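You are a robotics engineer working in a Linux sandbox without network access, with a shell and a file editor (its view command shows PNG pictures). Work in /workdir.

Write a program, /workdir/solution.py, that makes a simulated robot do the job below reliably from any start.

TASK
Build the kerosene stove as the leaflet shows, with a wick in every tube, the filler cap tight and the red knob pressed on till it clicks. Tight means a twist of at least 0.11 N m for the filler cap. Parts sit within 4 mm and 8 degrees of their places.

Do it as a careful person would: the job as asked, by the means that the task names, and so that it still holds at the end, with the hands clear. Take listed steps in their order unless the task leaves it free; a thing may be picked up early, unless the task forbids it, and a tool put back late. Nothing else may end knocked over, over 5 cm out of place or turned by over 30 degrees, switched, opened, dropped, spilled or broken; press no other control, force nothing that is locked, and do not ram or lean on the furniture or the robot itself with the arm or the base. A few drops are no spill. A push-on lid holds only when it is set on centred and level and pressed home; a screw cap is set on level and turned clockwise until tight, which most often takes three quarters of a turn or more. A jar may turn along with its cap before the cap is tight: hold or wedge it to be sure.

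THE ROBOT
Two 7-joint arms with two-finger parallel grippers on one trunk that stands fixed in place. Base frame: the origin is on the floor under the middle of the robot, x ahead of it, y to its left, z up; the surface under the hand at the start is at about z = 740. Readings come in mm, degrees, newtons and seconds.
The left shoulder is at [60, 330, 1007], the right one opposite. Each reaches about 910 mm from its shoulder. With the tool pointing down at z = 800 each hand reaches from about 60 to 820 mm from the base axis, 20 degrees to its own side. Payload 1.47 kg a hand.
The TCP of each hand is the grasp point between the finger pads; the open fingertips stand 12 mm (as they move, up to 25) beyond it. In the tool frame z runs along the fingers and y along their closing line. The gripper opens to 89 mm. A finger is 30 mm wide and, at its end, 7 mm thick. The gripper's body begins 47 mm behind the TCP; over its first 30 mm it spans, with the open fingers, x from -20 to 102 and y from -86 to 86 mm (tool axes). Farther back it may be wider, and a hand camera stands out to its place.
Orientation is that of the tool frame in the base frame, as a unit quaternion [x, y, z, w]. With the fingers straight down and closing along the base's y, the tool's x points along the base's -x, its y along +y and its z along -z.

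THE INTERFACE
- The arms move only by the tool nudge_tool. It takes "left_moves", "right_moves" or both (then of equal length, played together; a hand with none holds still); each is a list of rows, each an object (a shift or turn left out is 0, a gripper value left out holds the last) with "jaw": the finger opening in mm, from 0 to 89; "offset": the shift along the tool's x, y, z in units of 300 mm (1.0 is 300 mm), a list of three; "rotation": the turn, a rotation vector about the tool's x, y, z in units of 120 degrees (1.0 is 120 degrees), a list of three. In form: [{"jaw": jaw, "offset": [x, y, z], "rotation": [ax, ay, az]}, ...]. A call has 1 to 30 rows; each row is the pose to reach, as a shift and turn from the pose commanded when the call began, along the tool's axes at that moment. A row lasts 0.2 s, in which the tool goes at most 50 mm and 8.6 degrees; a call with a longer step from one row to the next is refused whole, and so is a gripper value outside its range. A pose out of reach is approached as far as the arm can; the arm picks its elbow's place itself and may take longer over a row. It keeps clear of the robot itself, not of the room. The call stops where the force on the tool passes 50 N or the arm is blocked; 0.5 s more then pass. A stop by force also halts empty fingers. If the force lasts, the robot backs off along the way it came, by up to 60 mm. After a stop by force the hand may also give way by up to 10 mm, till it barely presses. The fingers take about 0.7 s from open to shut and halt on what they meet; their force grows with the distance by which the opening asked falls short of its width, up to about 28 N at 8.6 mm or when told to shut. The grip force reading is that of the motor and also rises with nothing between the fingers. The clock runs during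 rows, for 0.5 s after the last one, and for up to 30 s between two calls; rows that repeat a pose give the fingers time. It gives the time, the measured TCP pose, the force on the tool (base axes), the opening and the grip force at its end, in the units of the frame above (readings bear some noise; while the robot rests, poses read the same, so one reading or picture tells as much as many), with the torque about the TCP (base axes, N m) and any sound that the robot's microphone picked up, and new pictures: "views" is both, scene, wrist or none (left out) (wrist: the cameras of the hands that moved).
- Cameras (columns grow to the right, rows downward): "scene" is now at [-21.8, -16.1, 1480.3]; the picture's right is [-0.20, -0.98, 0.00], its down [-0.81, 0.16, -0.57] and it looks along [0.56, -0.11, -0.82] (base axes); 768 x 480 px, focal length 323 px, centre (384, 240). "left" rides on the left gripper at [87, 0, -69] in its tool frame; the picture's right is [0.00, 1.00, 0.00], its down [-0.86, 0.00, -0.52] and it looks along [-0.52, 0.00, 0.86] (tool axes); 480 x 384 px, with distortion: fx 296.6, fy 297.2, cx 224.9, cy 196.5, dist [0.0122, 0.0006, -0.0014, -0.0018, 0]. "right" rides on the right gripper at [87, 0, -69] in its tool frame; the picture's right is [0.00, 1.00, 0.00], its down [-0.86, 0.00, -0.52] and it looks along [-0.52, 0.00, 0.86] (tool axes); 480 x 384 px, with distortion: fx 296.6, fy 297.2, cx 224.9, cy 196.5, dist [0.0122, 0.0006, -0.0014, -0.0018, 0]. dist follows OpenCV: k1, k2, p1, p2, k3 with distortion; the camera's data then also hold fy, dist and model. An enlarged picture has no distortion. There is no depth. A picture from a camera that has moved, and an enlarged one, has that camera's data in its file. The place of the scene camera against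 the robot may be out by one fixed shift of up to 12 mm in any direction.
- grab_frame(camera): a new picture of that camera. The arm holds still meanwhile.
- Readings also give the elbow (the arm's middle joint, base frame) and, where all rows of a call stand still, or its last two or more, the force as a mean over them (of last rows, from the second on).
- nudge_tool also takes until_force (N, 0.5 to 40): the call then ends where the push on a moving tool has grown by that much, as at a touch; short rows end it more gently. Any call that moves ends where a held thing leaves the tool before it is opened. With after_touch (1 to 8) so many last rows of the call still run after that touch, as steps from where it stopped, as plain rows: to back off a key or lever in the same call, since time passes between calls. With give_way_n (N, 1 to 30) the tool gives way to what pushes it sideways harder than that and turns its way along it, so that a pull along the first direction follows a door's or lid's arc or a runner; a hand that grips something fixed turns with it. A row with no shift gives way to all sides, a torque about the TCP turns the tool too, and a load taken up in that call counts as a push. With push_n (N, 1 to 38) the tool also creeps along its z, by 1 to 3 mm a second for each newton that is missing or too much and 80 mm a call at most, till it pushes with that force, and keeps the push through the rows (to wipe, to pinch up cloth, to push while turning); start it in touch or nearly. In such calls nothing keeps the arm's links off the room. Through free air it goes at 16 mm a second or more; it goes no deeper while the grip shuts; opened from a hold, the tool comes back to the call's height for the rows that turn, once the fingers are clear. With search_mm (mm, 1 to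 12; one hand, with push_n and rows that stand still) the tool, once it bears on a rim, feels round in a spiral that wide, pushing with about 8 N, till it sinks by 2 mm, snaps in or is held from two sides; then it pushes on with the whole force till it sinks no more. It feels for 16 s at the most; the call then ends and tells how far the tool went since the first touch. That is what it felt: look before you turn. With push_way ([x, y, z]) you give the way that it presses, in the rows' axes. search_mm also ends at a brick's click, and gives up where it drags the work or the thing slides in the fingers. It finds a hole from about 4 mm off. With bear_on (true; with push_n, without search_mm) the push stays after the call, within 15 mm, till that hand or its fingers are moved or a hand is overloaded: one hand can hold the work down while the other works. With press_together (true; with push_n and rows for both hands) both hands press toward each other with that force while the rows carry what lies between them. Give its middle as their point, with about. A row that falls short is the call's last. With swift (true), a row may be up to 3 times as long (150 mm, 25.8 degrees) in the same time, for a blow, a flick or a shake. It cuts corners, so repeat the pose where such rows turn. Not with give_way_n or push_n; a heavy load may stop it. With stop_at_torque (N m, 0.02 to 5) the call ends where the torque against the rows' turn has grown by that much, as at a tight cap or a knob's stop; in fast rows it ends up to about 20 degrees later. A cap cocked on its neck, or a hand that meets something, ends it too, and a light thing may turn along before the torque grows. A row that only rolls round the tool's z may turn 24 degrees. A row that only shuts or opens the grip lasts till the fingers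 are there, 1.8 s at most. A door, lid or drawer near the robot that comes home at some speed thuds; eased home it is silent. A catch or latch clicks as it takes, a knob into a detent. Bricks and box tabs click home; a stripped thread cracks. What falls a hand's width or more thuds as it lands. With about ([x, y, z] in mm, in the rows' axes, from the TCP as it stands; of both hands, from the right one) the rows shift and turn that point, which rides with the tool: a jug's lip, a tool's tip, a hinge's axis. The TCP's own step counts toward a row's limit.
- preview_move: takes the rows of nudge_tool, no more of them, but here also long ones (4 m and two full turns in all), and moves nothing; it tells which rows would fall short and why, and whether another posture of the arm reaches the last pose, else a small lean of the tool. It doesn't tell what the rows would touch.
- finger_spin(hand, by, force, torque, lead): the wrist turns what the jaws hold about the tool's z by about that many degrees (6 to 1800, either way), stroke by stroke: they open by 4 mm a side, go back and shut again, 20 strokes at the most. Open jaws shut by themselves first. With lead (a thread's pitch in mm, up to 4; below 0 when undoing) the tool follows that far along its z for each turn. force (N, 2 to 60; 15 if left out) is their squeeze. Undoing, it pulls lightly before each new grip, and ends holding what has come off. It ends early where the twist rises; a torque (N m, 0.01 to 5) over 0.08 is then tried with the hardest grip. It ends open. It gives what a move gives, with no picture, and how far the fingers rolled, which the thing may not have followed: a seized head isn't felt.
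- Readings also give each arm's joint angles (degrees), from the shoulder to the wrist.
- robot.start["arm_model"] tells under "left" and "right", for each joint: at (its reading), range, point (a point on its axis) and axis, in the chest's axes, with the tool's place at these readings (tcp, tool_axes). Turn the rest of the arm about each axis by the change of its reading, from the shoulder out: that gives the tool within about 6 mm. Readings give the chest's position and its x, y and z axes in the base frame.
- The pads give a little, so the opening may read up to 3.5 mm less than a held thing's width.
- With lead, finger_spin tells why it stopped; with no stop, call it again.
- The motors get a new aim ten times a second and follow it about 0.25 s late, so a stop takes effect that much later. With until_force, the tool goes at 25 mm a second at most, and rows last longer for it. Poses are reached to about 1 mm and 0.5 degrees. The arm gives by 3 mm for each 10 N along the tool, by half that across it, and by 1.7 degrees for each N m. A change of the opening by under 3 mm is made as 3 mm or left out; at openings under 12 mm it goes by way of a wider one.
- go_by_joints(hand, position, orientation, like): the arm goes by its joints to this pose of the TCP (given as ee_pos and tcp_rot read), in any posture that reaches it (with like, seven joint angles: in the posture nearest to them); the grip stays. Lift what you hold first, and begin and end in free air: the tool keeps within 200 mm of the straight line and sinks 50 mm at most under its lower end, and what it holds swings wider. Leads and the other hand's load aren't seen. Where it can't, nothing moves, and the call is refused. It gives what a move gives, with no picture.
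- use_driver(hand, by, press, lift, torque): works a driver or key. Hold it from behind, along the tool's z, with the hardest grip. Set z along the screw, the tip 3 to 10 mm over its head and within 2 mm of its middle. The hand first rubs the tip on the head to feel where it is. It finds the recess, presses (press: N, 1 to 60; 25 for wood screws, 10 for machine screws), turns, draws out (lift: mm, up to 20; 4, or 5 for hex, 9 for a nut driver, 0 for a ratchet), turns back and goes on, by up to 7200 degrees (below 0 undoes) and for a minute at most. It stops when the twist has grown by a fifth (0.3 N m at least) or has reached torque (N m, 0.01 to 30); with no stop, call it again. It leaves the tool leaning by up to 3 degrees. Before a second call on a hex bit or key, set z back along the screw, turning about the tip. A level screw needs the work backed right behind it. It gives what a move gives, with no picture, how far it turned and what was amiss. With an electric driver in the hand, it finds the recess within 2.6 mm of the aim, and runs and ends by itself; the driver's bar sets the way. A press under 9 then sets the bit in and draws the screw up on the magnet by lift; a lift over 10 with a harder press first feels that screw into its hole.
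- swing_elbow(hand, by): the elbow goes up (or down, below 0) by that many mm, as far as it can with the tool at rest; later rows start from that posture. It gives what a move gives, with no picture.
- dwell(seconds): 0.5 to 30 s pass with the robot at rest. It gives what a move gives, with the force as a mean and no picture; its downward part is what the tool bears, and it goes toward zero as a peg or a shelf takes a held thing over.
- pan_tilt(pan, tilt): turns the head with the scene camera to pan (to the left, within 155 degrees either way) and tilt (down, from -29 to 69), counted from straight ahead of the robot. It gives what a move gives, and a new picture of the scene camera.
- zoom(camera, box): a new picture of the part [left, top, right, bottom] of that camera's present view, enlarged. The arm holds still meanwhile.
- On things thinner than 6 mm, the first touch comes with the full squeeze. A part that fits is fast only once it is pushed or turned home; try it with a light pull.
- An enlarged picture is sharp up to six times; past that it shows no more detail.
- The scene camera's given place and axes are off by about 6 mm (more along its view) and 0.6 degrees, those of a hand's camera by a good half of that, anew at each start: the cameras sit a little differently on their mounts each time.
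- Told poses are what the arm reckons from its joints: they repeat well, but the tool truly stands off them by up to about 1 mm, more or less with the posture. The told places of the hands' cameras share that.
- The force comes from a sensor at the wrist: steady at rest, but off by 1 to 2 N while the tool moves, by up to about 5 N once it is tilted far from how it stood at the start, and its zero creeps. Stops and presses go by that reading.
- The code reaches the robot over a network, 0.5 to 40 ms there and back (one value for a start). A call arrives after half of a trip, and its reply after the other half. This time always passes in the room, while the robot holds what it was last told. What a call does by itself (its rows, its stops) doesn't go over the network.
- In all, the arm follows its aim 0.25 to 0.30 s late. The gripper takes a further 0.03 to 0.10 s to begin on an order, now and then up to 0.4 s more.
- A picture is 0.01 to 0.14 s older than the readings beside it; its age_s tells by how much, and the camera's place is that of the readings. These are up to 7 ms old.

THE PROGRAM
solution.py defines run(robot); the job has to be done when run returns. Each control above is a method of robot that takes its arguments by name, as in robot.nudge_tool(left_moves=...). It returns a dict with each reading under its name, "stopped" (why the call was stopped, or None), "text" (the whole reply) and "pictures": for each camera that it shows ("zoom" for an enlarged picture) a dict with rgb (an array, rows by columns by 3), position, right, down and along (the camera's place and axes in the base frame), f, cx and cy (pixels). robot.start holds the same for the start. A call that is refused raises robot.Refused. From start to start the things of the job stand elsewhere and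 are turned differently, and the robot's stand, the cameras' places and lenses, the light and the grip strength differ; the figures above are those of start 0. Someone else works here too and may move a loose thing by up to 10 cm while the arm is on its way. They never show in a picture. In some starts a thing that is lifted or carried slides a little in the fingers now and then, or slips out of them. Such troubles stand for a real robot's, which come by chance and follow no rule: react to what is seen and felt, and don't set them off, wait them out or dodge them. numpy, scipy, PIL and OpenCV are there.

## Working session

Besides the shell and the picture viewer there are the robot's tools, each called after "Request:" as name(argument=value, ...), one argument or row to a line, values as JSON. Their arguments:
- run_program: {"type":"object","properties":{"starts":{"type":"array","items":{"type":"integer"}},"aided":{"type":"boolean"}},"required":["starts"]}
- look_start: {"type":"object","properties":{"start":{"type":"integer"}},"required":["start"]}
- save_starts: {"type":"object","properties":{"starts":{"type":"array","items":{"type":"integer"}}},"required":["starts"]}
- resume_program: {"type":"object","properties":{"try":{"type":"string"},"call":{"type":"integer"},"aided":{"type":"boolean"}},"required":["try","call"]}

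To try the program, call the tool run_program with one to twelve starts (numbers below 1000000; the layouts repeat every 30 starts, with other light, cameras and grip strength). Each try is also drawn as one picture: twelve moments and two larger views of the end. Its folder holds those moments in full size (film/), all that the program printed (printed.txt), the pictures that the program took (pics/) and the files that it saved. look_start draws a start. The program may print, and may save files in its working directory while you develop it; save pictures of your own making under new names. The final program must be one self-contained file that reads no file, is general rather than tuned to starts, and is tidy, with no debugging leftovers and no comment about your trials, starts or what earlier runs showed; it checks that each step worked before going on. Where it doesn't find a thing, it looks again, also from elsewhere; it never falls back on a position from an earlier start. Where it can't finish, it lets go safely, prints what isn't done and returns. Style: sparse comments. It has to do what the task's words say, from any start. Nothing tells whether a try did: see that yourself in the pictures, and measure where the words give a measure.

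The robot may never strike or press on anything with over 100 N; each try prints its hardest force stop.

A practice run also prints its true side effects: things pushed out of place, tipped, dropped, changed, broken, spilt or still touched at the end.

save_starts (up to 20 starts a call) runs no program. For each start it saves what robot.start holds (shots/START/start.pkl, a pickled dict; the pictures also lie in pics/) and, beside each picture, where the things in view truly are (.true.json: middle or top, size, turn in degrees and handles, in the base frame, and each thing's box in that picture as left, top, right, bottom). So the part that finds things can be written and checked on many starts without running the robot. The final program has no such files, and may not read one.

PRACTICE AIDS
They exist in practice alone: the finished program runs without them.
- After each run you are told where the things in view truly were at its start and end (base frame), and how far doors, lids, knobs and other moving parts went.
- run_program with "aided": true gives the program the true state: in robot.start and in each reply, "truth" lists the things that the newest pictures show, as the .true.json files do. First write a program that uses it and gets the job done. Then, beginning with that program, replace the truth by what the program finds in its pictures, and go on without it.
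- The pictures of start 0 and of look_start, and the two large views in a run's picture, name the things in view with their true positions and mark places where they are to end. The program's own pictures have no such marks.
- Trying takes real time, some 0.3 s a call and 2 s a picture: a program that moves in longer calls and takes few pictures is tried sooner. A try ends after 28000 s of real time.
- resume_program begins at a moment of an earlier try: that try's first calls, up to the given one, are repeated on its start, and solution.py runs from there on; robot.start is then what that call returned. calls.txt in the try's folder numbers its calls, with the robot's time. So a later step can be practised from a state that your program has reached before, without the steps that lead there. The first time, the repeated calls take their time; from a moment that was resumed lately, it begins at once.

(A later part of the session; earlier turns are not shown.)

```bash
cd /workdir && cat src/60_build.py
```

```text
# ---------------------------------------------------------------- planning

ANGLES = np.arange(0, 360, 10)
STEEPEST = 62

# What pushes, as cost, roll, opening and offset of the hand: the back of the shut fingers, or the edge of one.
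FINGER_BACKS = [(0.4 * abs(x), roll, 0, x, 0) for roll in (90, -90) for x in (0, 13, -13)]
FINGER_EDGES = [(10, 90 - 90 * edge, opening, 11 * edge, finger * (opening / 2 + 6.5))
                for edge, finger, opening in itertools.product((1, -1), (1, -1), (27, 60))]
PUSH_LEANS = [(0, 0)] + [polar(amount, toward) for amount in (15, 30) for toward in range(0, 360, 90)]


def tight_cost(gap, slack, tool, least_gap=1):
    """How much a tool pose suffers from little room, little reach and its slant."""
    if gap < least_gap or slack < 3:
        return np.inf
    return 0.6 * max(0, 7 - gap) ** 2 + 0.25 * max(0, 45 - slack) + 0.175 * slant(tool)


def parting(grip):
    """The opening that lets go."""
    return max(12.0, grip.width + 7)


def withdrawn(kind, pose, grip, tool):
    """The tool drawn back from a grasp until the fingers are well clear of the part."""
    axis = pose[:3, 2] * np.sign(-pose[:3, 2] @ tool[:3, 2])
    way = axis if grip.offset or axis[2] > 0.9 else UP
    corners = carry(tool, [[x, 0, fingertip(grip.width)] for x in (-15.5, 15.5)])
    return shift(*way * ((carry(pose, kind.shape.cloud) @ way).max() - (corners @ way).min() + 22)) @ tool


@dataclass
class Plan:
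    """Take is the tool in the frame of the part at pose. A stopover is a goal on the table instead of the seat."""
    cost: float
    arm: Arm
    pose: np.ndarray
    grip: Grip
    take: np.ndarray
    opening: float
    put: np.ndarray
    stopover: bool


class Planner:
    """Chooses hands and grasps for one part among the things on the bench."""

    def __init__(self, bench, part):
        self.bench, self.part, self.kind = bench, part, part.kind
        self.least_gap, self.least_slack = (0, 3) if any(arm.load is part for arm in bench.arms) else (1, 13)
        self.obstacles = bench.obstacles(part)
        self.takings, self.puttings = {}, {}

    def taking(self, arm, pose, grip, take):
        """Cost and opening of a grasp."""
        tool, options = pose @ take, [(np.inf, 0)]
        if slant(tool) > STEEPEST or arm.slack(tool) < 3:
            return options[0]
        above = withdrawn(self.kind, pose, grip, tool)
        slack, floor = min(arm.slack(tool), arm.slack(above)), max(TABLE, self.kind.shape.lowest(pose))
        for spare, cost in (16, 0), (9, 5):
            opening = max(grip.width + spare, 12)
            cost += tight_cost(self.obstacles.gap(arm, tool, opening, floor), slack, tool)
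            if (cost < min(options)[0] and hand_distance(take, opening, self.kind.shape.cloud) > 1
                    and self.obstacles.gap(arm, above, opening) > 3):
                options.append((cost, opening))
        return min(options)

    def putting(self, arm, grip, seat, tool, stopover=False):
        """Cost of a tool pose at the seat, and how far above it the part has to be let go."""
        kind, options = self.kind, [(np.inf, 0)]
        hover = shift(z=45 if stopover else kind.hovers[0]) @ tool
        slack = min(arm.slack(tool), arm.slack(hover) + 10) if slant(tool) < STEEPEST else 0
        if slack < self.least_slack:
            return options[0]
        for rise in [0] if stopover else np.linspace(0, kind.guided - 2, 1 + int(kind.guided / 5)):
            gap = self.obstacles.gap(arm, shift(z=rise) @ tool, parting(grip))
            options.append((0.3 * rise + tight_cost(gap, slack, tool, self.least_gap), rise))
            if gap > 7:
                break
        cost, rise = min(options)
        if cost < np.inf and kind.radius < 20 and not stopover:
            eye = (hover @ self.bench.cameras[arm.name].mount)[:3, 3]
            foot = carry(seat, [kind.hovers[0] * UP])
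            end_on = kind.slender and norm(eye[:2] - foot[0, :2]) < 25
            cost += 12 * any(part.hides(foot, eye)[0] for part in self.bench.fitted) + 8 * end_on
        return cost, rise

    def grasps(self, pose, goal):
        """Grasps, each at all angles about the axis, that are not too steep at either end; the least steep first."""
        kind, grasps = self.kind, []
        either_end = [np.eye(4), kind.flip] if lean(pose) > 45 else [np.eye(4)]
        poses = [pose @ end for end in either_end[:1 + kind.reversible]]
        for pose, end, grip in itertools.product(poses, either_end[:1 + (kind.telltale is not None)], kind.grips):
            if 45 < lean(pose) < 135:
                end = end @ turn(z=np.angle((pose @ end)[2, :2] @ [1, 1j], deg=True))
            for tilt, side in itertools.product(grip.tilts, (1, -1) if grip.offset else (1,)):
                takes = [end @ turn(z=angle) @ grip.pose(tilt, side) for angle in ANGLES]
                slants = [min(slant(place @ take) for take in takes) for place in (pose, goal)]
                if max(slants) < STEEPEST:
                    grasps.append((grip.cost + 3 * (tilt < 0), 0.175 * sum(slants), pose, grip, takes))
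        return sorted(grasps, key=lambda grasp: grasp[0] + grasp[1])

    def plans(self, start, goal, stopover=False, wanted=2):
        """Ways to take the part from one pose to another, the best first."""
        plans = []
        for (base, least, pose, grip, takes), arm in itertools.product(self.grasps(start, goal), self.bench.arms):
            base += 0.02 * max(0, 150 - arm.side * pose[1, 3])
            if sum(plan.cost < base + least for plan in plans) >= wanted:
                continue
            key = arm, grip, (pose @ takes[0]).tobytes()
            if key not in self.takings:
                self.takings[key] = np.transpose([self.taking(arm, pose, grip, take) for take in takes])
            starts, openings = self.takings[key]
            if starts.min() == np.inf:
                continue
            key = arm, grip, (goal @ takes[0]).round(3).tobytes()
            if key not in self.puttings:
                self.puttings[key] = [self.putting(arm, grip, goal, goal @ take, stopover)[0] for take in takes]
            ends = self.puttings[key]
            here, there = (np.array([arm.winding(place @ take) for take in takes]) for place in (pose, goal))
            costs = (base + (starts + 0.01 * np.abs(here - arm.winding(arm.aim)))[:, None] + ends
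                     + 0.03 * np.abs(here[:, None] - there))
            if self.kind.period:
                costs[(ANGLES[:, None] - ANGLES) % self.kind.period > 0] = np.inf
            i, j = np.unravel_index(costs.argmin(), costs.shape)
            if costs[i, j] < np.inf:
                plans.append(Plan(costs[i, j], arm, pose, grip, takes[i], openings[i], goal @ takes[j], stopover))
        return sorted(plans, key=lambda plan: plan.cost)

    def stopovers(self, seat):
        """Ways to set the part down so that it can go on to the seat, or be stood up, or at least has more room."""
        kind, pose, others = self.kind, self.part.pose, []
        rests = [kind.rest()]
        if kind.may_lie and lean(pose) > 45:
            rests += [kind.rest(90, angle) for angle in range(0, 360, 45)]
        if kind.tumbles and lean(pose) > 130:
            rests.append(kind.rest(180))
        for spot in self.bench.clearings(self.part):
            plans = []
            for rest in rests:
                there = shift(*spot) @ rest
                for plan in self.plans(pose, there, True, 1)[:1]:
                    others.append((plan, spot, there))
                    for onward in self.plans(there, seat, False, 1)[:1]:
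                        plans.append(replace(plan, cost=plan.cost + onward.cost))
            yield from sorted(plans, key=lambda plan: plan.cost)
        others.sort(key=lambda other: other[0].cost)
        for plan, spot, there in others:
            upright = shift(*spot) @ rests[0]
            if lean(there) > 45 and self.plans(upright, seat, False, 1) and self.plans(there, upright, True, 1):
                yield plan
        yield from (plan for plan, spot, _ in others if norm(spot[:2] - self.part.middle[:2]) > 60)

    def can_carry(self, plan):
        """Whether a free way leads from the grasp to the seat."""
        arm = copy.copy(plan.arm)
        arm.aim, arm.load, arm.hold = shift(*self.part.lift) @ plan.pose @ plan.take, self.part, inverse(plan.take)
        return bool(self.obstacles.route(arm, shift(z=self.kind.hovers[0]) @ plan.put, plan.grip.width))

    def choose(self, seat, shun):
        """The best plan that the arm can follow; after failures the first few come last."""
        plans = self.plans(self.part.pose, seat, False, 3 + shun)[:8]
        plans = plans[shun:] + plans[:shun]
        for plan in itertools.chain(filter(self.can_carry, plans), plans, self.stopovers(seat)):
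            log(f'plan {self.kind.name} cost {plan.cost:.1f} {plan.arm.name} slant {slant(plan.pose @ plan.take):.0f} {slant(plan.put):.0f} wind {plan.arm.winding(plan.pose @ plan.take):.0f} {plan.arm.winding(plan.put):.0f} open {plan.opening:.0f} level {plan.grip.level} stopover {plan.stopover} cpu {time.process_time():.0f}')  #DEV
            tool = plan.pose @ plan.take
            self.bench.ready(plan.arm, tool, plan.put)
            hover = shift(z=45 if plan.stopover else self.kind.hovers[0]) @ plan.put
            way = self.bench.way(plan.arm, withdrawn(self.kind, plan.pose, plan.grip, tool), plan.opening)
            if way and plan.arm.can_follow(*way, tool, hover, plan.put):
                return plan
        return None

    def pushers(self, pose, angle, faces):
        """Cost, arm, pose and opening of a hand behind the part, to push it toward that angle."""
        cloud, way, pushers = self.part.cloud, np.r_[polar(1, angle), 0], []
        middle = carry(pose, self.kind.height / 2 * UP)
        rear = shift(*(middle - way * ((middle - cloud) @ way).max())[:2], self.kind.shape.lowest(pose))
        for (x, y), face, behind, height in itertools.product(PUSH_LEANS, faces, (20, 10), (4, 7, 11)):
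            cost, roll, opening, *spot = face
            tool = (rear @ shift(*height * UP - behind * way) @ turn(z=angle + roll) @ turn(x=x) @ tool_down(0, y)
                    @ shift(*spot, -fingertip(opening)))
            soon = hand_distance(shift(*behind * way) @ tool, opening, cloud)
            if hand_distance(tool, opening, cloud) > 2:
                cost += height + 0.2 * slant(tool) + 2 * max(soon + 4, 0) * bool(opening)
                pushers += [(cost + 15 * arm.crosses(tool), arm, tool, opening) for arm in self.bench.arms]
        return pushers

    def lanes(self):
        """The poses and directions in which a lying rod might slide out between two holders."""
        part = self.part
        holders = [thing.pose[:3, 3] for thing in self.bench.fixtures if thing.shape is self.kind.holder]
        for a, b in itertools.permutations(holders, 2):
            across, off = (b - a) / norm(b - a), (part.middle - (a + b) / 2) * [1, 1, 0]
            if norm(b - a) < 50 and norm(off) < 22 and abs(off @ across) < 12 and abs(part.pose[:3, 2] @ across) < 0.75:
                angle = np.degrees(np.arctan2(across[0], -across[1]))
                yield shift(*(a + b) / 2 + off - across * (off @ across)) @ self.kind.rest(90, angle), angle

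    def room(self, pose):
        """How free the part would lie, and how deep it would reach into something."""
        things, boards = self.obstacles.rooms(self.kind, pose)
        room = min(things[3], max(things[0] - 15, things[-1]), 75) + 1.5 * min(boards[3:].min(), 18)
        return room, max(0, -things.min(), -boards.min() - 5.5)

    def shove(self, pose, angle, faces):
        """Each hand's push toward that angle that frees the part most, as a pusher and its shift."""
        floor, farthest = self.kind.shape.lowest(pose), max(20, self.bench.outside(self.part.middle) + 5)
        pushers, (now, overlap), options = self.pushers(pose, angle, faces), self.room(pose), []
        for length in range(0, 190, 10):
            step, pushed = shift(*polar(length, angle)), shift(*polar(max(length - 10, 0), angle))
            end, (room, clash) = carry(pushed, self.part.middle), self.room(pushed @ pose)
            beyond = self.bench.outside(end) - farthest
            if clash > overlap + 2 or beyond > 50:
                break
            pushers = [(cost, arm, tool, opening) for cost, arm, tool, opening in pushers
                       if min(arm.slack(step @ tool), arm.slack(shift(z=70) @ step @ tool)) > 10
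                       and self.obstacles.gap(arm, step @ tool, opening, floor) > (1.2 if opening else 2.5)]
            if room > now + 8 and (beyond <= 0 or self.bench.on_bare_table(end)):
                options += [(cost + 0.1 * length + 0.5 * max(beyond, 0) - room, *pusher, step)
                            for cost, *pusher in pushers]
        return {option[1]: option for option in sorted(options, key=lambda option: -option[0])}.values()

    def shoves(self):
        """The ways to push the part free, the best first."""
        pose, lying = self.part.pose, lean(self.part.pose) > 45
        lengthwise = np.angle(pose[:2, 2] @ [1, 1j], deg=True)
        ways = [(pose, lengthwise + angle, FINGER_BACKS) for angle in range(0, 360, 90 if lying else 45)]
        if lying and self.kind.slender:
            ways += [(*lane, FINGER_EDGES) for lane in [(pose, lengthwise), (pose, lengthwise + 180), *self.lanes()]]
        return sorted((shove for way in ways for shove in self.shove(*way)), key=lambda shove: shove[0])


# ---------------------------------------------------------------- assembling

STEPS = ('red knob', 'filler cap', 'wick', 'inner sleeve', 'flame spreader', 'outer sleeve', 'heat shield', 'leg',
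         'pot ring')
CAP_GRIP, SOCKET_GRIP = Grip(30, 0, 11), Grip(21.8, 12, 30)
HANDY, TOO_FAR = 675, 735
CAP_ON, CAP_TIGHT = 67, 61.5
PECKS = ([(0, 0)] + [polar(1.3, angle) for angle in (0, 180, 60, 240, 120, 300)]
         + [polar(2.4, angle + half) for angle in (0, 30, 150, 60, 120, 90) for half in (0, 180)])
LEAD = 4.0
TWIST = 0.18


def held_fit(kind, arm, views, others):
    """A held part may have slid down in the fingers. It turns in them if it hangs by a wall or has met something;
    otherwise a swing counts only where the views show it beyond doubt."""
    axes, spin = shift(*carry(arm.pose, 17 * UP)) @ turn(z=heading(arm.pose)), 2 * bool(kind.period)
    taken, last = arm.pose @ arm.taken, arm.pose @ arm.hold
    close, wide = (([3, 2, 2.5, 2.5, 2, spin], [5, 3, 5, 5, 6, 2 * spin]) if arm.grip.offset
                   else ([2.2, 1.5, 1.0, 0.5, 0.8, 0], [3, 1.5, 4, 1, 6, 0]))
    loose = bool(arm.grip.offset or arm.felt or isinstance(arm.grip, FlankGrip) or lean(inverse(taken) @ last) > 5)
    starts = [(shift(z=-slid) @ taken, close) for slid in range(0, 21, 5)] + [(last, close), (last, wide)] * loose
    fits = [Fit(kind.shape, start, axes, doubt, views, others).search().refine() for start, doubt in starts]
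< truncated lines 260-476 >
            self.bench.refit(part, arm)
            if planner.taking(arm, part.pose, plan.grip, plan.take)[0] < np.inf:
                self.pick_up(part, plan)
                if not plan.stopover:
                    return arm
                self.set_down(arm, plan.put)
        raise Trouble(f'there is no room to take the {kind.name}')

    def shove(self, planner):
        """Pushes a part out of a tight place and looks where it has got to; tells whether there was a way."""
        bench, part, shoves = self.bench, planner.part, planner.shoves()
        first = self.stuck % max(len(shoves), 1)
        for _, arm, tool, opening, step in shoves[first:] + shoves[:first]:
            bench.ready(arm, tool, step @ tool)
            way = bench.way(arm, shift(z=70) @ tool, opening)
            if way and arm.can_follow(*way, tool, step @ tool):
                break
        else:
            return False
        log('shove', part.kind.name, part.middle, arm.name, 'slant %.0f' % slant(tool), 'way', step[:2, 3], 'open', opening, len(shoves))  #DEV
        bench.travel(arm, shift(z=70) @ tool, opening)
        any(arm.feel(shift(z=height) @ tool, speed) for height, speed in ((5, 5), (-2.5, 1.5)))
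        start = arm.pose
        if start[2, 3] < tool[2, 3] + 4:
            arm.feel(shift(z=0.3) @ step @ arm.aim, 4)
        moved = (arm.pose - start)[:3, 3]
        arm.move(shift(*70 * UP - 0.1 * moved) @ arm.aim, speed=10)
        bench.loose.remove(part)
        bench.survey([part.kind], part.middle + moved)
        self.shoved += 1
        self.stuck = self.stuck + 1 if any(norm(other.middle - part.middle) < 12 for other in bench.loose) else 0
        return True

    def reach_for(self, arm, above, tool, sink):
        """Lowers the open fingers, a little aside if they graze something; tells whether they got there."""
        obstacles, aside = self.bench.obstacles(), np.eye(4)
        for attempt in range(3):
            arm.move(aside @ above, speed=15 if attempt else 45, rest=0)
            if not arm.feel(shift(z=-sink) @ aside @ tool, 5):
                break
            if norm((arm.pose - aside @ tool)[:3, 3]) < 3.5:
                arm.play([shift(z=0.5) @ arm.aim] * 2)
                break
            dodges = [shift(*polar(1.7, angle)) for angle in range(0, 360, 45)]
            aside = aside @ max(dodges, key=lambda dodge: obstacles.gap(arm, dodge @ arm.pose, arm.width))
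            log('   dodge', aside[:2, 3])  #DEV
        else:
            return False
        if attempt:
            arm.feel(inverse(aside) @ arm.aim, 1.5)
        return True

    def pick_up(self, part, plan):
        arm, grip, kind, tool = plan.arm, plan.grip, part.kind, part.pose @ plan.take
        above = withdrawn(kind, part.pose, grip, tool)
        shallow = kind.shape is RING or isinstance(grip, FlankGrip) and kind.slender
        if not self.reach_for(arm, above, tool, 3 * shallow):
            arm.move(above, speed=15)
            raise Trouble(f'the fingers met something on the way to the {kind.name}')
        if abs(arm.jaws(0) - grip.width) > 2.7:
            arm.jaws(plan.opening)
            arm.move(above, speed=15)
            raise Trouble(f'the fingers missed the {kind.name}')
        self.bench.loose.remove(part)
        arm.load, arm.grip, arm.felt = part, grip, None
        arm.hold = arm.taken = inverse(arm.aim) @ part.pose
        lift, part.in_holder = part.lift, False
        arm.move(shift(*lift) @ arm.aim, speed=15, rest=0)

    def set_down(self, arm, tool):
        """Sets the held part on the table, with the tool about at that pose."""
        self.bench.travel(arm, shift(z=45) @ tool)
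        if not arm.feel(shift(z=5) @ tool, 5) and not arm.feel(shift(z=-25) @ tool, 2):
            raise Trouble(f'the {arm.load.kind.name} finds no ground')
        part = self.let_go(arm)
        part.pose, part.stray, part.examined = part.flat(), True, False

    def put_aside(self, arm):
        part, tools = arm.load, []
        part.pose = arm.aim @ arm.hold
        planner, rest = Planner(self.bench, part), shift(*-part.middle[:2]) @ part.flat()
        for spot in self.bench.clearings(part):
            poses = [shift(*spot - part.shape.lowest(rest) * UP) @ turn(z=angle) @ rest for angle in ANGLES]
            costs = [planner.putting(arm, arm.grip, pose, pose @ inverse(arm.hold), True)[0] for pose in poses]
            if min(costs) < np.inf:
                tools.append(poses[np.argmin(costs)] @ inverse(arm.hold))
                if self.bench.way(arm, shift(z=45) @ tools[-1]):
                    return self.set_down(arm, tools[-1])
        if not tools:
            raise Trouble(f'there is no place to put the {part.kind.name} aside')
        self.set_down(arm, tools[0])

    def let_go(self, arm):
        part, grip = arm.load, arm.grip
        part.pose = arm.pose @ arm.hold
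        arm.load = None
        self.bench.loose.append(part)
        arm.jaws(parting(grip))
        arm.move(withdrawn(part.kind, part.pose, grip, arm.aim), speed=15)
        return part

    # -- fitting

    def measure_load(self, arm, seat):
        """Finds how the part lies in the fingers, in the same pictures as the tank."""
        part, pose = arm.load, arm.pose @ arm.hold
        point = (carry(pose, part.kind.height * UP) + seat[:3, 3]) / 2
        views = self.bench.sight(arm, point, max(65 + 0.7 * part.kind.radius, 15 + point[2] - seat[2, 3]))
        fit = held_fit(part.kind, arm, views, self.bench.around(point, part))
        note_fit('held', fit, pose)  #DEV
        if fit.quality() < 0.3:
            raise Trouble(f'the {part.kind.name} is not as it was taken')
        arm.hold = inverse(arm.pose) @ fit.pose

    def line_up(self, arm, seat, hover):
        """Brings the held part over its seat, which is given in the tank's frame.
        Where the pictures keep disagreeing, a part held by its middle counts as it was taken."""
        tank = self.bench.tank
        for _ in range(4):
            self.measure_load(arm, tank.pose @ seat)
            goal = shift(z=hover) @ tank.pose @ seat @ inverse(arm.hold)
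            miss = inverse(arm.pose @ arm.hold) @ goal @ arm.hold
            arm.move(goal, speed=10)
            if norm(miss[:3, 3]) < 3 and norm(turn_of(miss)) < 4:
                return
        if arm.grip.offset:
            raise Trouble(f'the {arm.load.kind.name} does not line up')
        arm.hold = arm.taken
        arm.move(shift(z=hover + 15) @ tank.pose @ seat @ inverse(arm.hold), speed=10)

    def best_spin(self, arm, seat):
        """The seat turned so that the hand has most room, and how far above it the part has to be let go."""
        planner, options = Planner(self.bench, arm.load), []
        for spin in range(0, 360, planner.kind.period or 5):
            pose = self.bench.tank.pose @ seat @ turn(z=spin)
            tool = pose @ inverse(arm.hold)
            cost, rise = planner.putting(arm, arm.grip, pose, tool)
            options.append((cost + 0.03 * abs(arm.winding(tool) - arm.winding(arm.aim)), rise, spin))
        cost, rise, spin = min(options)
        log(f'spin cost {cost:.1f} rise {rise} spin {spin}')  #DEV
        if cost == np.inf:
            raise Trouble(f'the {planner.kind.name} cannot be set down as it is held')
        return seat @ turn(z=spin), rise

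    def deliver(self, arm, seat):
        """Sets the held part on its seat; gives that seat as the part is turned."""
        bench, kind = self.bench, arm.load.kind

        def tool(height):
            return shift(z=height) @ bench.tank.pose @ seat @ inverse(arm.hold)

        for _ in range(3):
            hold = arm.hold
            seat, rise = self.best_spin(arm, seat)
            bench.travel(arm, tool(kind.hovers[0]))
            self.line_up(arm, seat, kind.hovers[0])
            slid = inverse(hold) @ arm.hold
            if norm(slid[:3, 3]) < 5 and norm(turn_of(slid)) < 5:
                break
        for attempt in range(3):
            for hover in kind.hovers[1:]:
                if arm.feel(tool(hover), 5):
                    break
                self.line_up(arm, seat, hover)
            else:
                if self.lower(arm, tool(0), rise, PECKS[:(1, 7, 19, 19)[attempt + (kind.radius < 30)]]):
                    return seat
            arm.move(shift(z=tool(kind.hovers[0])[2, 3] - arm.aim[2, 3]) @ arm.aim, speed=10)
            self.line_up(arm, seat, kind.hovers[0])
        raise Trouble(f'the {kind.name} does not go onto its seat')

    def lower(self, arm, tool, rise, pecks):
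        """Lowers the held part into its guide, a little aside whenever it meets the rim; tells whether it is in."""
        kind = arm.load.kind
        stages = (kind.entry + 4, 5), (max(kind.entry - 4, rise), 1.2), (rise - 1.0 * (not rise), 3)
        for i, peck in enumerate(pecks):
            aside = shift(*carry(turn(z=heading(tool)), [*peck, 0])) @ tool
            if i:
                arm.move(shift(z=tool[2, 3] + stages[0][0] - arm.aim[2, 3]) @ arm.aim, speed=5, rest=0)
            any(arm.feel(shift(z=height) @ aside, speed) for height, speed in stages)
            height = arm.pose[2, 3] - tool[2, 3]
            log(f'lowered to {height:.1f} peck {i} off', (arm.pose - aside)[:2, 3])  #DEV
            slid, inside = (arm.pose @ (arm.taken - arm.hold))[2, 3], max(kind.guided, kind.entry - 7)
            if height <= min(inside, max(rise + 3, inside - slid)):
                return True
            arm.felt = tool[2, 3] - (tool @ arm.hold)[2, 3] + height - kind.entry
            if abs(height - kind.entry) > 4:
                break
        return False

    def sits(self, pose, seat):
        miss = inverse(self.bench.tank.pose @ seat) @ pose
        return norm(miss[:2, 3]) < 4 and -9 < miss[2, 3] < 4 and lean(miss) < 6

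    def seen_seated(self, part, seat, views):
        """Tells whether the views show a part on a seat, and notes how it sits."""
        pose, spin = self.bench.tank.pose @ seat, 1.5 * bool(part.kind.period)
        near, far = (Fit(part.shape, pose, pose, doubt, views, self.bench.around(pose[:3, 3], part)).search().refine()
                     for doubt in ([1.2, 1.2, 1, 0.7, 0.7, spin], [1.5, 1.5, 6, 2, 2, spin]))
        fit, least = (far, 0.45) if far.quality() > near.quality() + 0.05 else (near, 0.3)
        log(f'  near {near.quality():.2f} far {far.quality():.2f}')  #DEV
        note_fit('seated', fit, pose)  #DEV
        part.pose = fit.pose
        return fit.quality() > least and self.sits(fit.pose, seat)

    def check_seated(self, arm, part, seat):
        """Looks whether a part sits as it should, in doubt from all sides."""
        bench, radius = self.bench, 65 + 0.7 * part.kind.radius
        part.pose = bench.tank.pose @ seat
        if not self.seen_seated(part, seat, bench.sight(arm, part.middle, radius)):
            if not self.seen_seated(part, seat, bench.look_round(part.middle, radius)):
                raise Trouble(f'the {part.kind.name} does not sit in its place')

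    def press_home(self, arm):
        start, zero = arm.aim, min(arm.read('ft_force')[2], 4)
        for depth in np.arange(2, 27, 2.0):
            arm.play([shift(z=-depth) @ start] * 2)
            self.clicked = any(sound in arm.reply['text'] for sound in ('snap', 'click'))
            if self.clicked or arm.read('ft_force')[2] - zero > 32:
                break
        arm.play([shift(z=0.5) @ arm.pose] * 2)
        if not self.clicked:
            raise Trouble('the red knob does not click')

    # -- the filler cap

    def screw_stroke(self, neck):
        """The arm, the first tool pose and the length of the best stroke at the cap."""
        obstacles, best = self.bench.obstacles(self.part), (0, None, None, 0)
        for tilt, arm in itertools.product(CAP_GRIP.tilts, self.bench.arms):
            tools = [neck @ turn(z=-angle) @ CAP_GRIP.pose(tilt) for angle in ANGLES]
            free = [min(arm.slack(tool), arm.slack(shift(z=45) @ tool)) > 8
                    and obstacles.gap(arm, shift(z=-3) @ tool, CAP_GRIP.width + 10) > 2.5 for tool in tools] * 2
            for i, tool in enumerate(tools):
                steps = min((free[i:] + [False]).index(False) - 1, 15)
                worth = (10 * steps * (1 - abs(tilt) / 120) - 0.05 * norm(arm.aim[:3, 3] - neck[:3, 3])
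                         - 0.02 * abs(arm.winding(tool) - 180 - 5 * steps) + 100)
                if steps > 1 and worth > best[0]:
                    best = worth, arm, tool, 10 * steps
        if not best[1]:
            raise Trouble('no hand can turn the filler cap')
        return best[1:]

    def stroke(self, arm, start, length, axis):
        """Turns the cap clockwise by that much at most; tells whether it bears the twist."""
        def at(angle, sink):
            return shift(*axis[:2], -sink) @ turn(z=-angle) @ shift(*-axis[:2]) @ start

        def twist():
            return (arm.read('ft_torque') + np.cross((arm.pose[:3, 3] - axis) / 1000, arm.read('ft_force')))[2]

        zero, angle = twist(), 0
        if abs(arm.jaws(0) - CAP_GRIP.width) > 2.7:
            raise Trouble('the fingers missed the filler cap')
        while angle < length - 2:
            angles = np.linspace(angle, length, int((length - angle) / 7.5) + 2)[1:]
            stop = arm.play([at(a, 1.2 + LEAD * a / 360) for a in angles], stop_at_torque=0.09)
            if not stop:
                break
            angle = max(angle, (heading(start) - heading(arm.pose) + 20) % 360 - 20)
            sink = start[2, 3] - arm.pose[2, 3]
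            for _ in range(8):
                angle += 1.5
                arm.play([at(angle, sink)] * 3)
                log(f'   twist {twist() - zero:.3f}')  #DEV
                if twist() - zero > TWIST:
                    return True
        return False

    def tighten(self, cap):
        bench, seat = self.bench, self.seats(cap.kind)[0]
        arm, start, length = self.screw_stroke(bench.tank.pose @ seat)
        log('stroke', arm.name, slant(start), arm.winding(start), length)  #DEV
        bench.ready(arm)
        start = self.reach_to_tank(arm, start, 40)
        axis = (bench.tank.pose @ seat)[:3, 3]
        for _ in range(int(1500 / length) + 1):
            try:
                if self.stroke(arm, start, length, axis):
                    break
            finally:
                arm.jaws(40)
            arm.move(start)
        else:
            raise Trouble('the filler cap does not get tight')
        arm.move(shift(z=45) @ arm.aim, speed=15)
        self.check_seated(arm, cap, shift(z=CAP_TIGHT - CAP_ON) @ seat)

    def robot_time(self):  #DEV
        return max(a.reply['time'] for a in self.bench.arms)  #DEV


def run(robot):
    builder = Builder(robot)
    try:
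        builder.build()
    except Exception as trouble:
        log(__import__('traceback').format_exc())  #DEV
        print(f'Stopping: {trouble}.')
    builder.finish()
```

```bash
cd /workdir && awk '{print}' runs/059_start315/calls.txt | cut -c1-170 | sed -n 520,640p
```

```text
520 835.2 s nudge_tool
521 835.2 s preview_move
522 835.2 s preview_move
523 835.3 s preview_move
524 840.3 s nudge_tool
525 840.3 s zoom
526 840.3 s zoom
527 841.8 s nudge_tool
528 845.4 s nudge_tool
529 846.7 s nudge_tool
530 848.5 s nudge_tool
531 849.2 s preview_move
532 855.6 s nudge_tool
533 855.6 s zoom
534 855.6 s zoom
535 858.0 s nudge_tool
536 859.5 s nudge_tool
537 861.9 s nudge_tool
538 864.7 s nudge_tool
539 866.0 s nudge_tool
540 868.4 s nudge_tool
541 868.4 s zoom
542 868.4 s zoom
543 874.2 s preview_move
544 879.4 s nudge_tool
545 879.4 s preview_move
546 879.4 s preview_move
547 879.5 s preview_move
548 884.7 s nudge_tool
549 888.7 s nudge_tool
550 889.8 s nudge_tool
551 889.8 s zoom
552 889.8 s zoom
553 891.4 s nudge_tool
554 894.9 s nudge_tool
555 896.5 s nudge_tool
556 898.2 s nudge_tool
557 898.8 s preview_move
558 902.2 s nudge_tool
559 902.2 s zoom
560 902.2 s zoom
561 904.6 s nudge_tool
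562 906.2 s nudge_tool
563 908.6 s nudge_tool
564 911.4 s nudge_tool
565 912.7 s nudge_tool
566 915.1 s nudge_tool
567 915.1 s zoom
568 915.1 s zoom
569 918.8 s preview_move
570 925.2 s nudge_tool
571 927.4 s nudge_tool
572 927.4 s preview_move
573 927.4 s preview_move
574 927.5 s preview_move
575 932.7 s nudge_tool
576 936.0 s nudge_tool
577 936.0 s zoom
578 936.0 s zoom
579 937.6 s nudge_tool
580 941.2 s nudge_tool
581 942.7 s nudge_tool
582 944.5 s nudge_tool
583 945.2 s preview_move
584 948.5 s nudge_tool
585 950.0 s nudge_tool
586 950.1 s preview_move
587 956.3 s nudge_tool
588 958.5 s nudge_tool
589 958.5 s zoom
590 958.5 s zoom
591 958.5 s zoom
592 958.5 s zoom
593 958.5 s zoom
594 958.5 s zoom
595 958.9 s zoom
596 958.9 s zoom
597 958.9 s zoom
598 958.9 s zoom
599 958.9 s zoom
600 958.9 s zoom
601 959.5 s zoom
602 977.8 s preview_move
603 983.6 s nudge_tool
604 986.6 s nudge_tool
605 986.6 s zoom
606 986.7 s preview_move
607 991.1 s nudge_tool
608 991.1 s zoom
609 991.2 s preview_move
610 995.6 s nudge_tool
611 995.6 s zoom
612 995.6 s preview_move
613 998.2 s nudge_tool
614 998.2 s zoom
615 1003.8 s preview_move
616 1009.0 s nudge_tool
617 1012.4 s nudge_tool
618 1012.4 s zoom
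619 1012.5 s preview_move
620 1016.9 s nudge_tool
621 1016.9 s zoom
622 1017.0 s preview_move
623 1021.4 s nudge_tool
624 1021.4 s zoom
625 1021.4 s preview_move
626 1024.4 s nudge_tool
627 1025.5 s nudge_tool
628 1027.1 s go_by_joints
629 1027.2 s zoom
630 1032.5 s zoom
631 1039.5 s preview_move
632 1044.7 s nudge_tool
633 1048.8 s nudge_tool
634 1050.0 s nudge_tool
635 1050.0 s zoom
636 1050.2 s preview_move
637 1054.5 s nudge_tool
638 1054.5 s zoom
639 1054.7 s preview_move
640 1059.0 s nudge_tool
```

```bash
cd /workdir && ls runs/059_start315/pics | grep png | sed -n '1,3p' ; ls runs/059_start315/pics | grep png | tail -135 | tr '\n' ' '; echo; cat dev/mont.py; sed -n 258,480p src/60_build.py
```

```text
000_left.png
000_right.png
000_scene.png
647_zoom.png 648_zoom.png 649_zoom.png 650_zoom.png 655_zoom.png 658_zoom.png 661_zoom.png 664_zoom.png 668_zoom.png 671_zoom.png 674_zoom.png 679_zoom.png 680_zoom.png 686_zoom.png 689_zoom.png 692_zoom.png 697_zoom.png 701_zoom.png 704_zoom.png 707_zoom.png 711_zoom.png 715_zoom.png 718_zoom.png 721_zoom.png 724_zoom.png 725_zoom.png 726_zoom.png 727_zoom.png 728_zoom.png 729_zoom.png 730_zoom.png 731_zoom.png 734_zoom.png 737_zoom.png 738_zoom.png 741_zoom.png 742_zoom.png 745_zoom.png 746_zoom.png 749_zoom.png 752_zoom.png 755_zoom.png 759_zoom.png 760_zoom.png 763_zoom.png 764_zoom.png 767_zoom.png 768_zoom.png 771_zoom.png 778_zoom.png 781_zoom.png 785_zoom.png 789_zoom.png 793_zoom.png 796_zoom.png 799_zoom.png 803_zoom.png 808_zoom.png 811_zoom.png 814_zoom.png 817_zoom.png 818_zoom.png 819_zoom.png 820_zoom.png 821_zoom.png 822_zoom.png 823_zoom.png 824_zoom.png 827_zoom.png 830_zoom.png 831_zoom.png 834_zoom.png 835_zoom.png 838_zoom.png 839_zoom.png 842_zoom.png 846_zoom.png 849_zoom.png 852_zoom.png 853_zoom.png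 856_zoom.png 857_zoom.png 861_zoom.png 862_zoom.png 865_zoom.png 873_zoom.png 876_zoom.png 879_zoom.png 882_zoom.png 887_zoom.png 890_zoom.png 893_zoom.png 897_zoom.png 901_zoom.png 904_zoom.png 907_zoom.png 910_zoom.png 911_zoom.png 912_zoom.png 913_zoom.png 914_zoom.png 915_zoom.png 916_zoom.png 917_zoom.png 918_zoom.png 919_zoom.png 920_zoom.png 921_zoom.png 922_zoom.png 923_zoom.png 927_zoom.png 931_zoom.png 934_zoom.png 938_zoom.png 939_zoom.png 944_zoom.png 947_zoom.png 950_zoom.png 953_zoom.png 957_zoom.png 960_zoom.png 963_zoom.png 967_zoom.png 972_zoom.png 975_zoom.png 978_zoom.png 982_zoom.png 986_zoom.png 989_zoom.png 992_zoom.png 995_zoom.png 996_zoom.png 997_zoom.png 998_zoom.png 999_zoom.png 
import pickle, numpy as np, cv2, json
for g in range(5):
    ims=[]
    for s in range(g*6,g*6+6):
        d=pickle.load(open(f'shots/{s}/start.pkl','rb'))
        im=d['pictures']['scene']['rgb'][40:420,20:748].copy()
        cv2.putText(im,str(s),(5,25),0,1,(255,0,0),2)
        ims.append(im)
    M=np.vstack([np.hstack(ims[i:i+2]) for i in (0,2,4)])
    cv2.imwrite(f'view/m{g}.png',M[:,:,::-1])
for s in range(30):
    T={}
    for c in ('scene','left','right'):
        for t in json.load(open(f'shots/{s}/pics/000_{c}.true.json'))['things']:
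            T[(t['name'],tuple(t['centre']))]=t
    print('---',s, 'wicks',sum(1 for k in T if k[0]=='wick'))
    w=[t for k,t in T.items() if k[0]=='wick']
    if w: print('   wick', np.min([t['centre'] for t in w],0), np.max([t['centre'] for t in w],0), w[0]['size'], w[0]['yaw'])
    for k,t in T.items():
        if k[0]!='wick': print('  ',t['name'],t['centre'],t['size'],t['yaw'],t['tilt'],t['foot_top_z'], {a:b for a,b in t.items() if a not in('name','centre','size','yaw','tilt','foot_top_z','box')} or '')
    starts = [(shift(z=-slid) @ taken, close) for slid in range(0, 21, 5)] + [(last, close), (last, wide)] * loose
    fits = [Fit(kind.shape, start, axes, doubt, views, others).search().refine() for start, doubt in starts]

    def worth(fit):
        change = inverse(axes) @ fit.pose @ inverse(taken) @ axes
        odd = 0.007 * (np.r_[change[:3, 3], turn_of(change)] / np.maximum(wide if loose else close, 0.5)) ** 2
        if change[2, 3] < 0:
            odd[2] = min(odd[2], 0.13 if kind.slender else 0.06)
        unfelt = min(0.02 * abs(arm.pose[2, 3] - fit.pose[2, 3] - arm.felt), 0.2) if arm.felt else 0
        return fit.quality() - odd.sum() - unfelt

    log('  slides', [(round(f.quality(), 2), round(float(worth(f)), 2)) for f in fits])  #DEV
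    best = max(fits, key=worth)
    if best.quality() > 0.65:
        return best
    starts = [axes @ shift(z=-slid) @ turn(y=angle) @ inverse(axes) for slid in (0, 8, 16) for angle in (0, 9, -9)]
    swung = max((Fit(kind.shape, start @ taken, axes, [2.5, 1.5, 4, 0.5, 4, 0], views, others).search().refine()
                 for start in starts), key=Fit.quality)
    return swung if swung.quality() > max(0.7, best.quality() + 0.2) else best


class Builder:
    def __init__(self, robot):
        self.bench = Bench(robot)
        self.mishaps = Trouble, robot.Refused, ValueError
        self.part = None
        self.failures = self.searches = self.shoved = self.stuck = 0
        self.clicked = False

    # -- the order of things

    def build(self):
        for arm in self.bench.arms:
            with contextlib.suppress(*self.mishaps):
                arm.move(arm.within_reach(shift(z=max(0, 1130 - arm.aim[2, 3])) @ arm.aim))
                arm.untwist()
        self.persist(self.bench.get_bearings)
        for kind in (KINDS[name] for name in STEPS):
            while self.free_seats(kind):
                self.persist(functools.partial(self.mount, kind), kind)

    def persist(self, step, kind=None):
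        """Does a step; after a mishap it gets clear, looks again and has another go."""
        self.part, self.searches, self.shoved, self.stuck = None, 0, 0, 0
        for self.failures in range(9):
            log(f'==== {kind and kind.name} go {self.failures} t {self.robot_time():.0f} cpu {time.process_time():.0f}')  #DEV
            try:
                if self.failures:
                    self.recover(kind)
                return step()
            except self.mishaps as trouble:
                log('TROUBLE', trouble, '' if isinstance(trouble, Trouble) else __import__('traceback').format_exc())  #DEV
                print(f'Trying again: {trouble}.')
        raise Hopeless('it failed again and again')

    def get_clear(self, keep_load):
        for arm in self.bench.arms:
            if arm.aim[2, 3] < 1040:
                arm.feel(arm.within_reach(shift(z=55) @ arm.aim), 8, 12)
            if arm.load and not keep_load:
                self.put_aside(arm)
            if not arm.load and arm.width < 20:
                arm.jaws(30)

    def recover(self, kind):
        """Gets the hands clear and finds out where the part in work has got to."""
        bench, part = self.bench, self.part
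        self.get_clear(keep_load=self.failures % 2)
        if kind is None:
            return
        bench.find_tank(bench.look_over_table())
        if any(arm.load for arm in bench.arms):
            return
        seat, spot = self.free_seats(kind)[0], part and part.middle
        point = carry(bench.tank.pose @ seat, kind.height / 2 * UP)
        at_seat = part is not None and norm(spot[:2] - point[:2]) < 40
        if part in bench.loose and (at_seat or self.failures > 1):
            bench.loose.remove(part)
        if at_seat and self.seen_seated(part, seat, bench.look_round(point, 65 + 0.7 * kind.radius)):
            bench.loose.append(part)
        else:
            bench.survey([kind], spot)
            self.searches += bench.missing(kind) == len(self.free_seats(kind))
            if self.searches > 1:
                raise Hopeless(f'the {kind.name} is nowhere to be seen')

    def finish(self):
        """Lets go, clears the hands away and says what is left to do."""
        with contextlib.suppress(*self.mishaps):
            self.get_clear(keep_load=False)
        for arm in self.bench.arms:
            with contextlib.suppress(*self.mishaps):
                self.bench.park(arm)
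        fitted = [part.kind.name for part in self.bench.fitted]
        undone = {name: KINDS[name].count - fitted.count(name) for name in STEPS}
        undone = [f'{count} x {name}' for name, count in undone.items() if count]
        print(f'Not done: {", ".join(undone)}.' if undone else 'The stove is built.')

    def seats(self, kind):
        """Where the parts of a kind belong, in the tank's frame."""
        def fitted(name):
            return [part.seat for part in self.bench.fitted if part.kind.name == name]

        if kind.name == 'flame spreader':
            return [shift(*carry(fitted('inner sleeve')[0], 85 * UP)[:2], 148)]
        if kind.name == 'pot ring':
            tips = np.array([carry(seat, 130 * UP)[:2] for seat in fitted('leg')])
            middle = tips.mean(0)
            return [shift(*middle, 180) @ turn(z=np.angle((((tips - middle) @ [1, 1j]) ** 3).sum(), deg=True) / 3)]
        radius, angles, z = {
            'red knob': (RIM_CIRCLE, [0], 65), 'filler cap': (RIM_CIRCLE, [NECK_ANGLE], CAP_ON),
            'wick': (WICK_CIRCLE, TUBE_ANGLES, 71), 'inner sleeve': (0, [0], 71), 'outer sleeve': (0, [0], 63),
            'heat shield': (0, [0], 55), 'leg': (LEG_CIRCLE, SOCKET_ANGLES, 55)}[kind.name]
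        return [shift(*polar(radius, angle), z) for angle in angles]

    def free_seats(self, kind):
        """The farthest first."""
        taken = [part.seat for part in self.bench.fitted if part.kind is kind]
        free = [seat for seat in self.seats(kind) if all(norm(seat[:2, 3] - other[:2, 3]) > 10 for other in taken)]
        return sorted(free, key=lambda seat: -(self.bench.tank.pose @ seat)[0, 3])

    def mount(self, kind):
        """Fits one more part of a kind."""
        bench = self.bench
        farthest = HANDY + 15 if self.failures in (2, 4) else TOO_FAR
        if bench.tank.pose[0, 3] > farthest and not any(arm.load for arm in bench.arms):
            self.draw_near()
        placed = [part for part, seat in itertools.product(bench.loose, self.free_seats(kind))
                  if part.kind is kind and self.sits(part.pose, seat) and (self.clicked or kind.name != 'red knob')]
        self.part = part = placed[0] if placed else self.place(kind, self.free_seats(kind)[0])
        if kind.name == 'filler cap':
            self.tighten(part)
        part.seat = inverse(bench.tank.pose) @ part.pose
        bench.loose.remove(part)
        bench.fitted.append(part)

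    def place(self, kind, seat):
        held = [arm for arm in self.bench.arms if arm.load]
        arm = held[0] if held else self.fetch(kind, self.bench.tank.pose @ seat)
        seat = self.deliver(arm, seat)
        if kind.name == 'red knob':
            self.press_home(arm)
        part = self.let_go(arm)
        self.check_seated(arm, part, seat)
        return part

    # -- the tank

    def reach_to_tank(self, arm, tool, opening):
        """Lowers the open fingers to a pose at the tank; gives that pose as it is seen from above."""
        bench, grasp = self.bench, inverse(self.bench.tank.pose) @ tool
        bench.travel(arm, shift(z=45) @ tool, opening)
        bench.sight(arm, tool[:3, 3], 80)
        tool = bench.tank.pose @ grasp
        arm.move(shift(z=45) @ tool)
        if arm.feel(tool, 5):
            raise Trouble('the fingers met something on the way to the tank')
        return tool

    def pulls(self, riders):
        """Cost, arm, grasp at a leg socket and shift of the ways to draw the tank toward the robot."""
        bench, pose, obstacles = self.bench, self.bench.tank.pose, self.bench.obstacles()
        points = np.vstack([bench.boards, bench.obstacles(bench.tank, *bench.fitted, *riders).points])[:, :2]

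        def drawback(way):
            room = min(norm(points - pose[:2, 3] - share * way).min(initial=200) for share in (0.3, 0.65, 1))
            return 0.15 * (way[0] + abs(way[1])) - min(room, STOVE.radius + 10)

        ways = itertools.product((HANDY - pose[0, 3]) * np.array([1, 0.8, 0.6]), range(-50, 51, 10))
        step, sockets = shift(*min(map(np.array, ways), key=drawback)), self.free_seats(KINDS['leg'])
        for arm, socket, angle, tilt in itertools.product(bench.arms, sockets, ANGLES, SOCKET_GRIP.tilts):
            tool = pose @ socket @ turn(z=angle) @ SOCKET_GRIP.pose(tilt)
            slack = min(arm.slack(place @ tool) for place in (np.eye(4), shift(z=45), step))
            if slack > 13:
                cost = tight_cost(obstacles.gap(arm, tool, SOCKET_GRIP.width + 16), slack, tool, 3)
                yield cost + 0.1 * tool[0, 3] + 0.02 * abs(arm.winding(tool) - 180), arm, tool, step

    def draw_near(self):
        """Pulls the tank into easy reach, if a hand finds a hold."""
        bench, opening, before = self.bench, SOCKET_GRIP.width + 16, self.bench.tank.pose
        riders = [part for part in bench.loose if norm(part.middle[:2] - before[:2, 3]) < STOVE.radius]
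        cost, arm, tool, step = min(self.pulls(riders), key=lambda pull: pull[0], default=[np.inf] * 4)
        if cost == np.inf:
            return
        log('draw near', arm.name, cost, slant(tool), arm.winding(tool), tool[:3, 3], step[:2, 3])  #DEV
        bench.ready(arm, tool, step @ tool)
        tool = self.reach_to_tank(arm, tool, opening)
        if abs(arm.jaws(0) - SOCKET_GRIP.width) < 2.7:
            arm.feel(step @ arm.aim, 4, 25)
        bench.tank.pose = shift(*(arm.pose - tool)[:2, 3]) @ bench.tank.pose
        arm.jaws(opening)
        arm.move(shift(z=45) @ arm.aim, speed=15)
        bench.find_tank(bench.look_over_table())
        for part in riders:
            part.pose = bench.tank.pose @ inverse(before) @ part.pose
        log('drawn to', bench.tank.pose[:3, 3], heading(bench.tank.pose))  #DEV
        if bench.tank.pose[0, 3] > TOO_FAR:
            raise Trouble('the tank does not come nearer')

    # -- picking up and setting aside

    def fetch(self, kind, seat):
        """Picks a part up so that it can go on its seat; gives the arm that holds it."""
        for _ in range(7):
            parts = [part for part in self.bench.loose if part.kind is kind]
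            if not parts:
                raise Trouble(f'no {kind.name} is to be seen')
            for self.part in sorted(parts, key=lambda part: (part.in_holder, norm(part.pose[:2, 3] - seat[:2, 3]))):
                planner = Planner(self.bench, self.part)
                plan = planner.choose(seat, self.failures // 2)
                if plan:
                    break
            if self.part.stray and (not plan or self.failures > 2 + self.shoved) and self.shove(planner):
                continue
            if not plan:
                raise Trouble(f'no hand can bring the {kind.name} to its place')
            arm, part = plan.arm, self.part
            part.pose = plan.pose
            self.bench.travel(arm, withdrawn(kind, part.pose, plan.grip, part.pose @ plan.take), plan.opening)
            self.bench.refit(part, arm)
            if planner.taking(arm, part.pose, plan.grip, plan.take)[0] < np.inf:
                self.pick_up(part, plan)
                if not plan.stopover:
```

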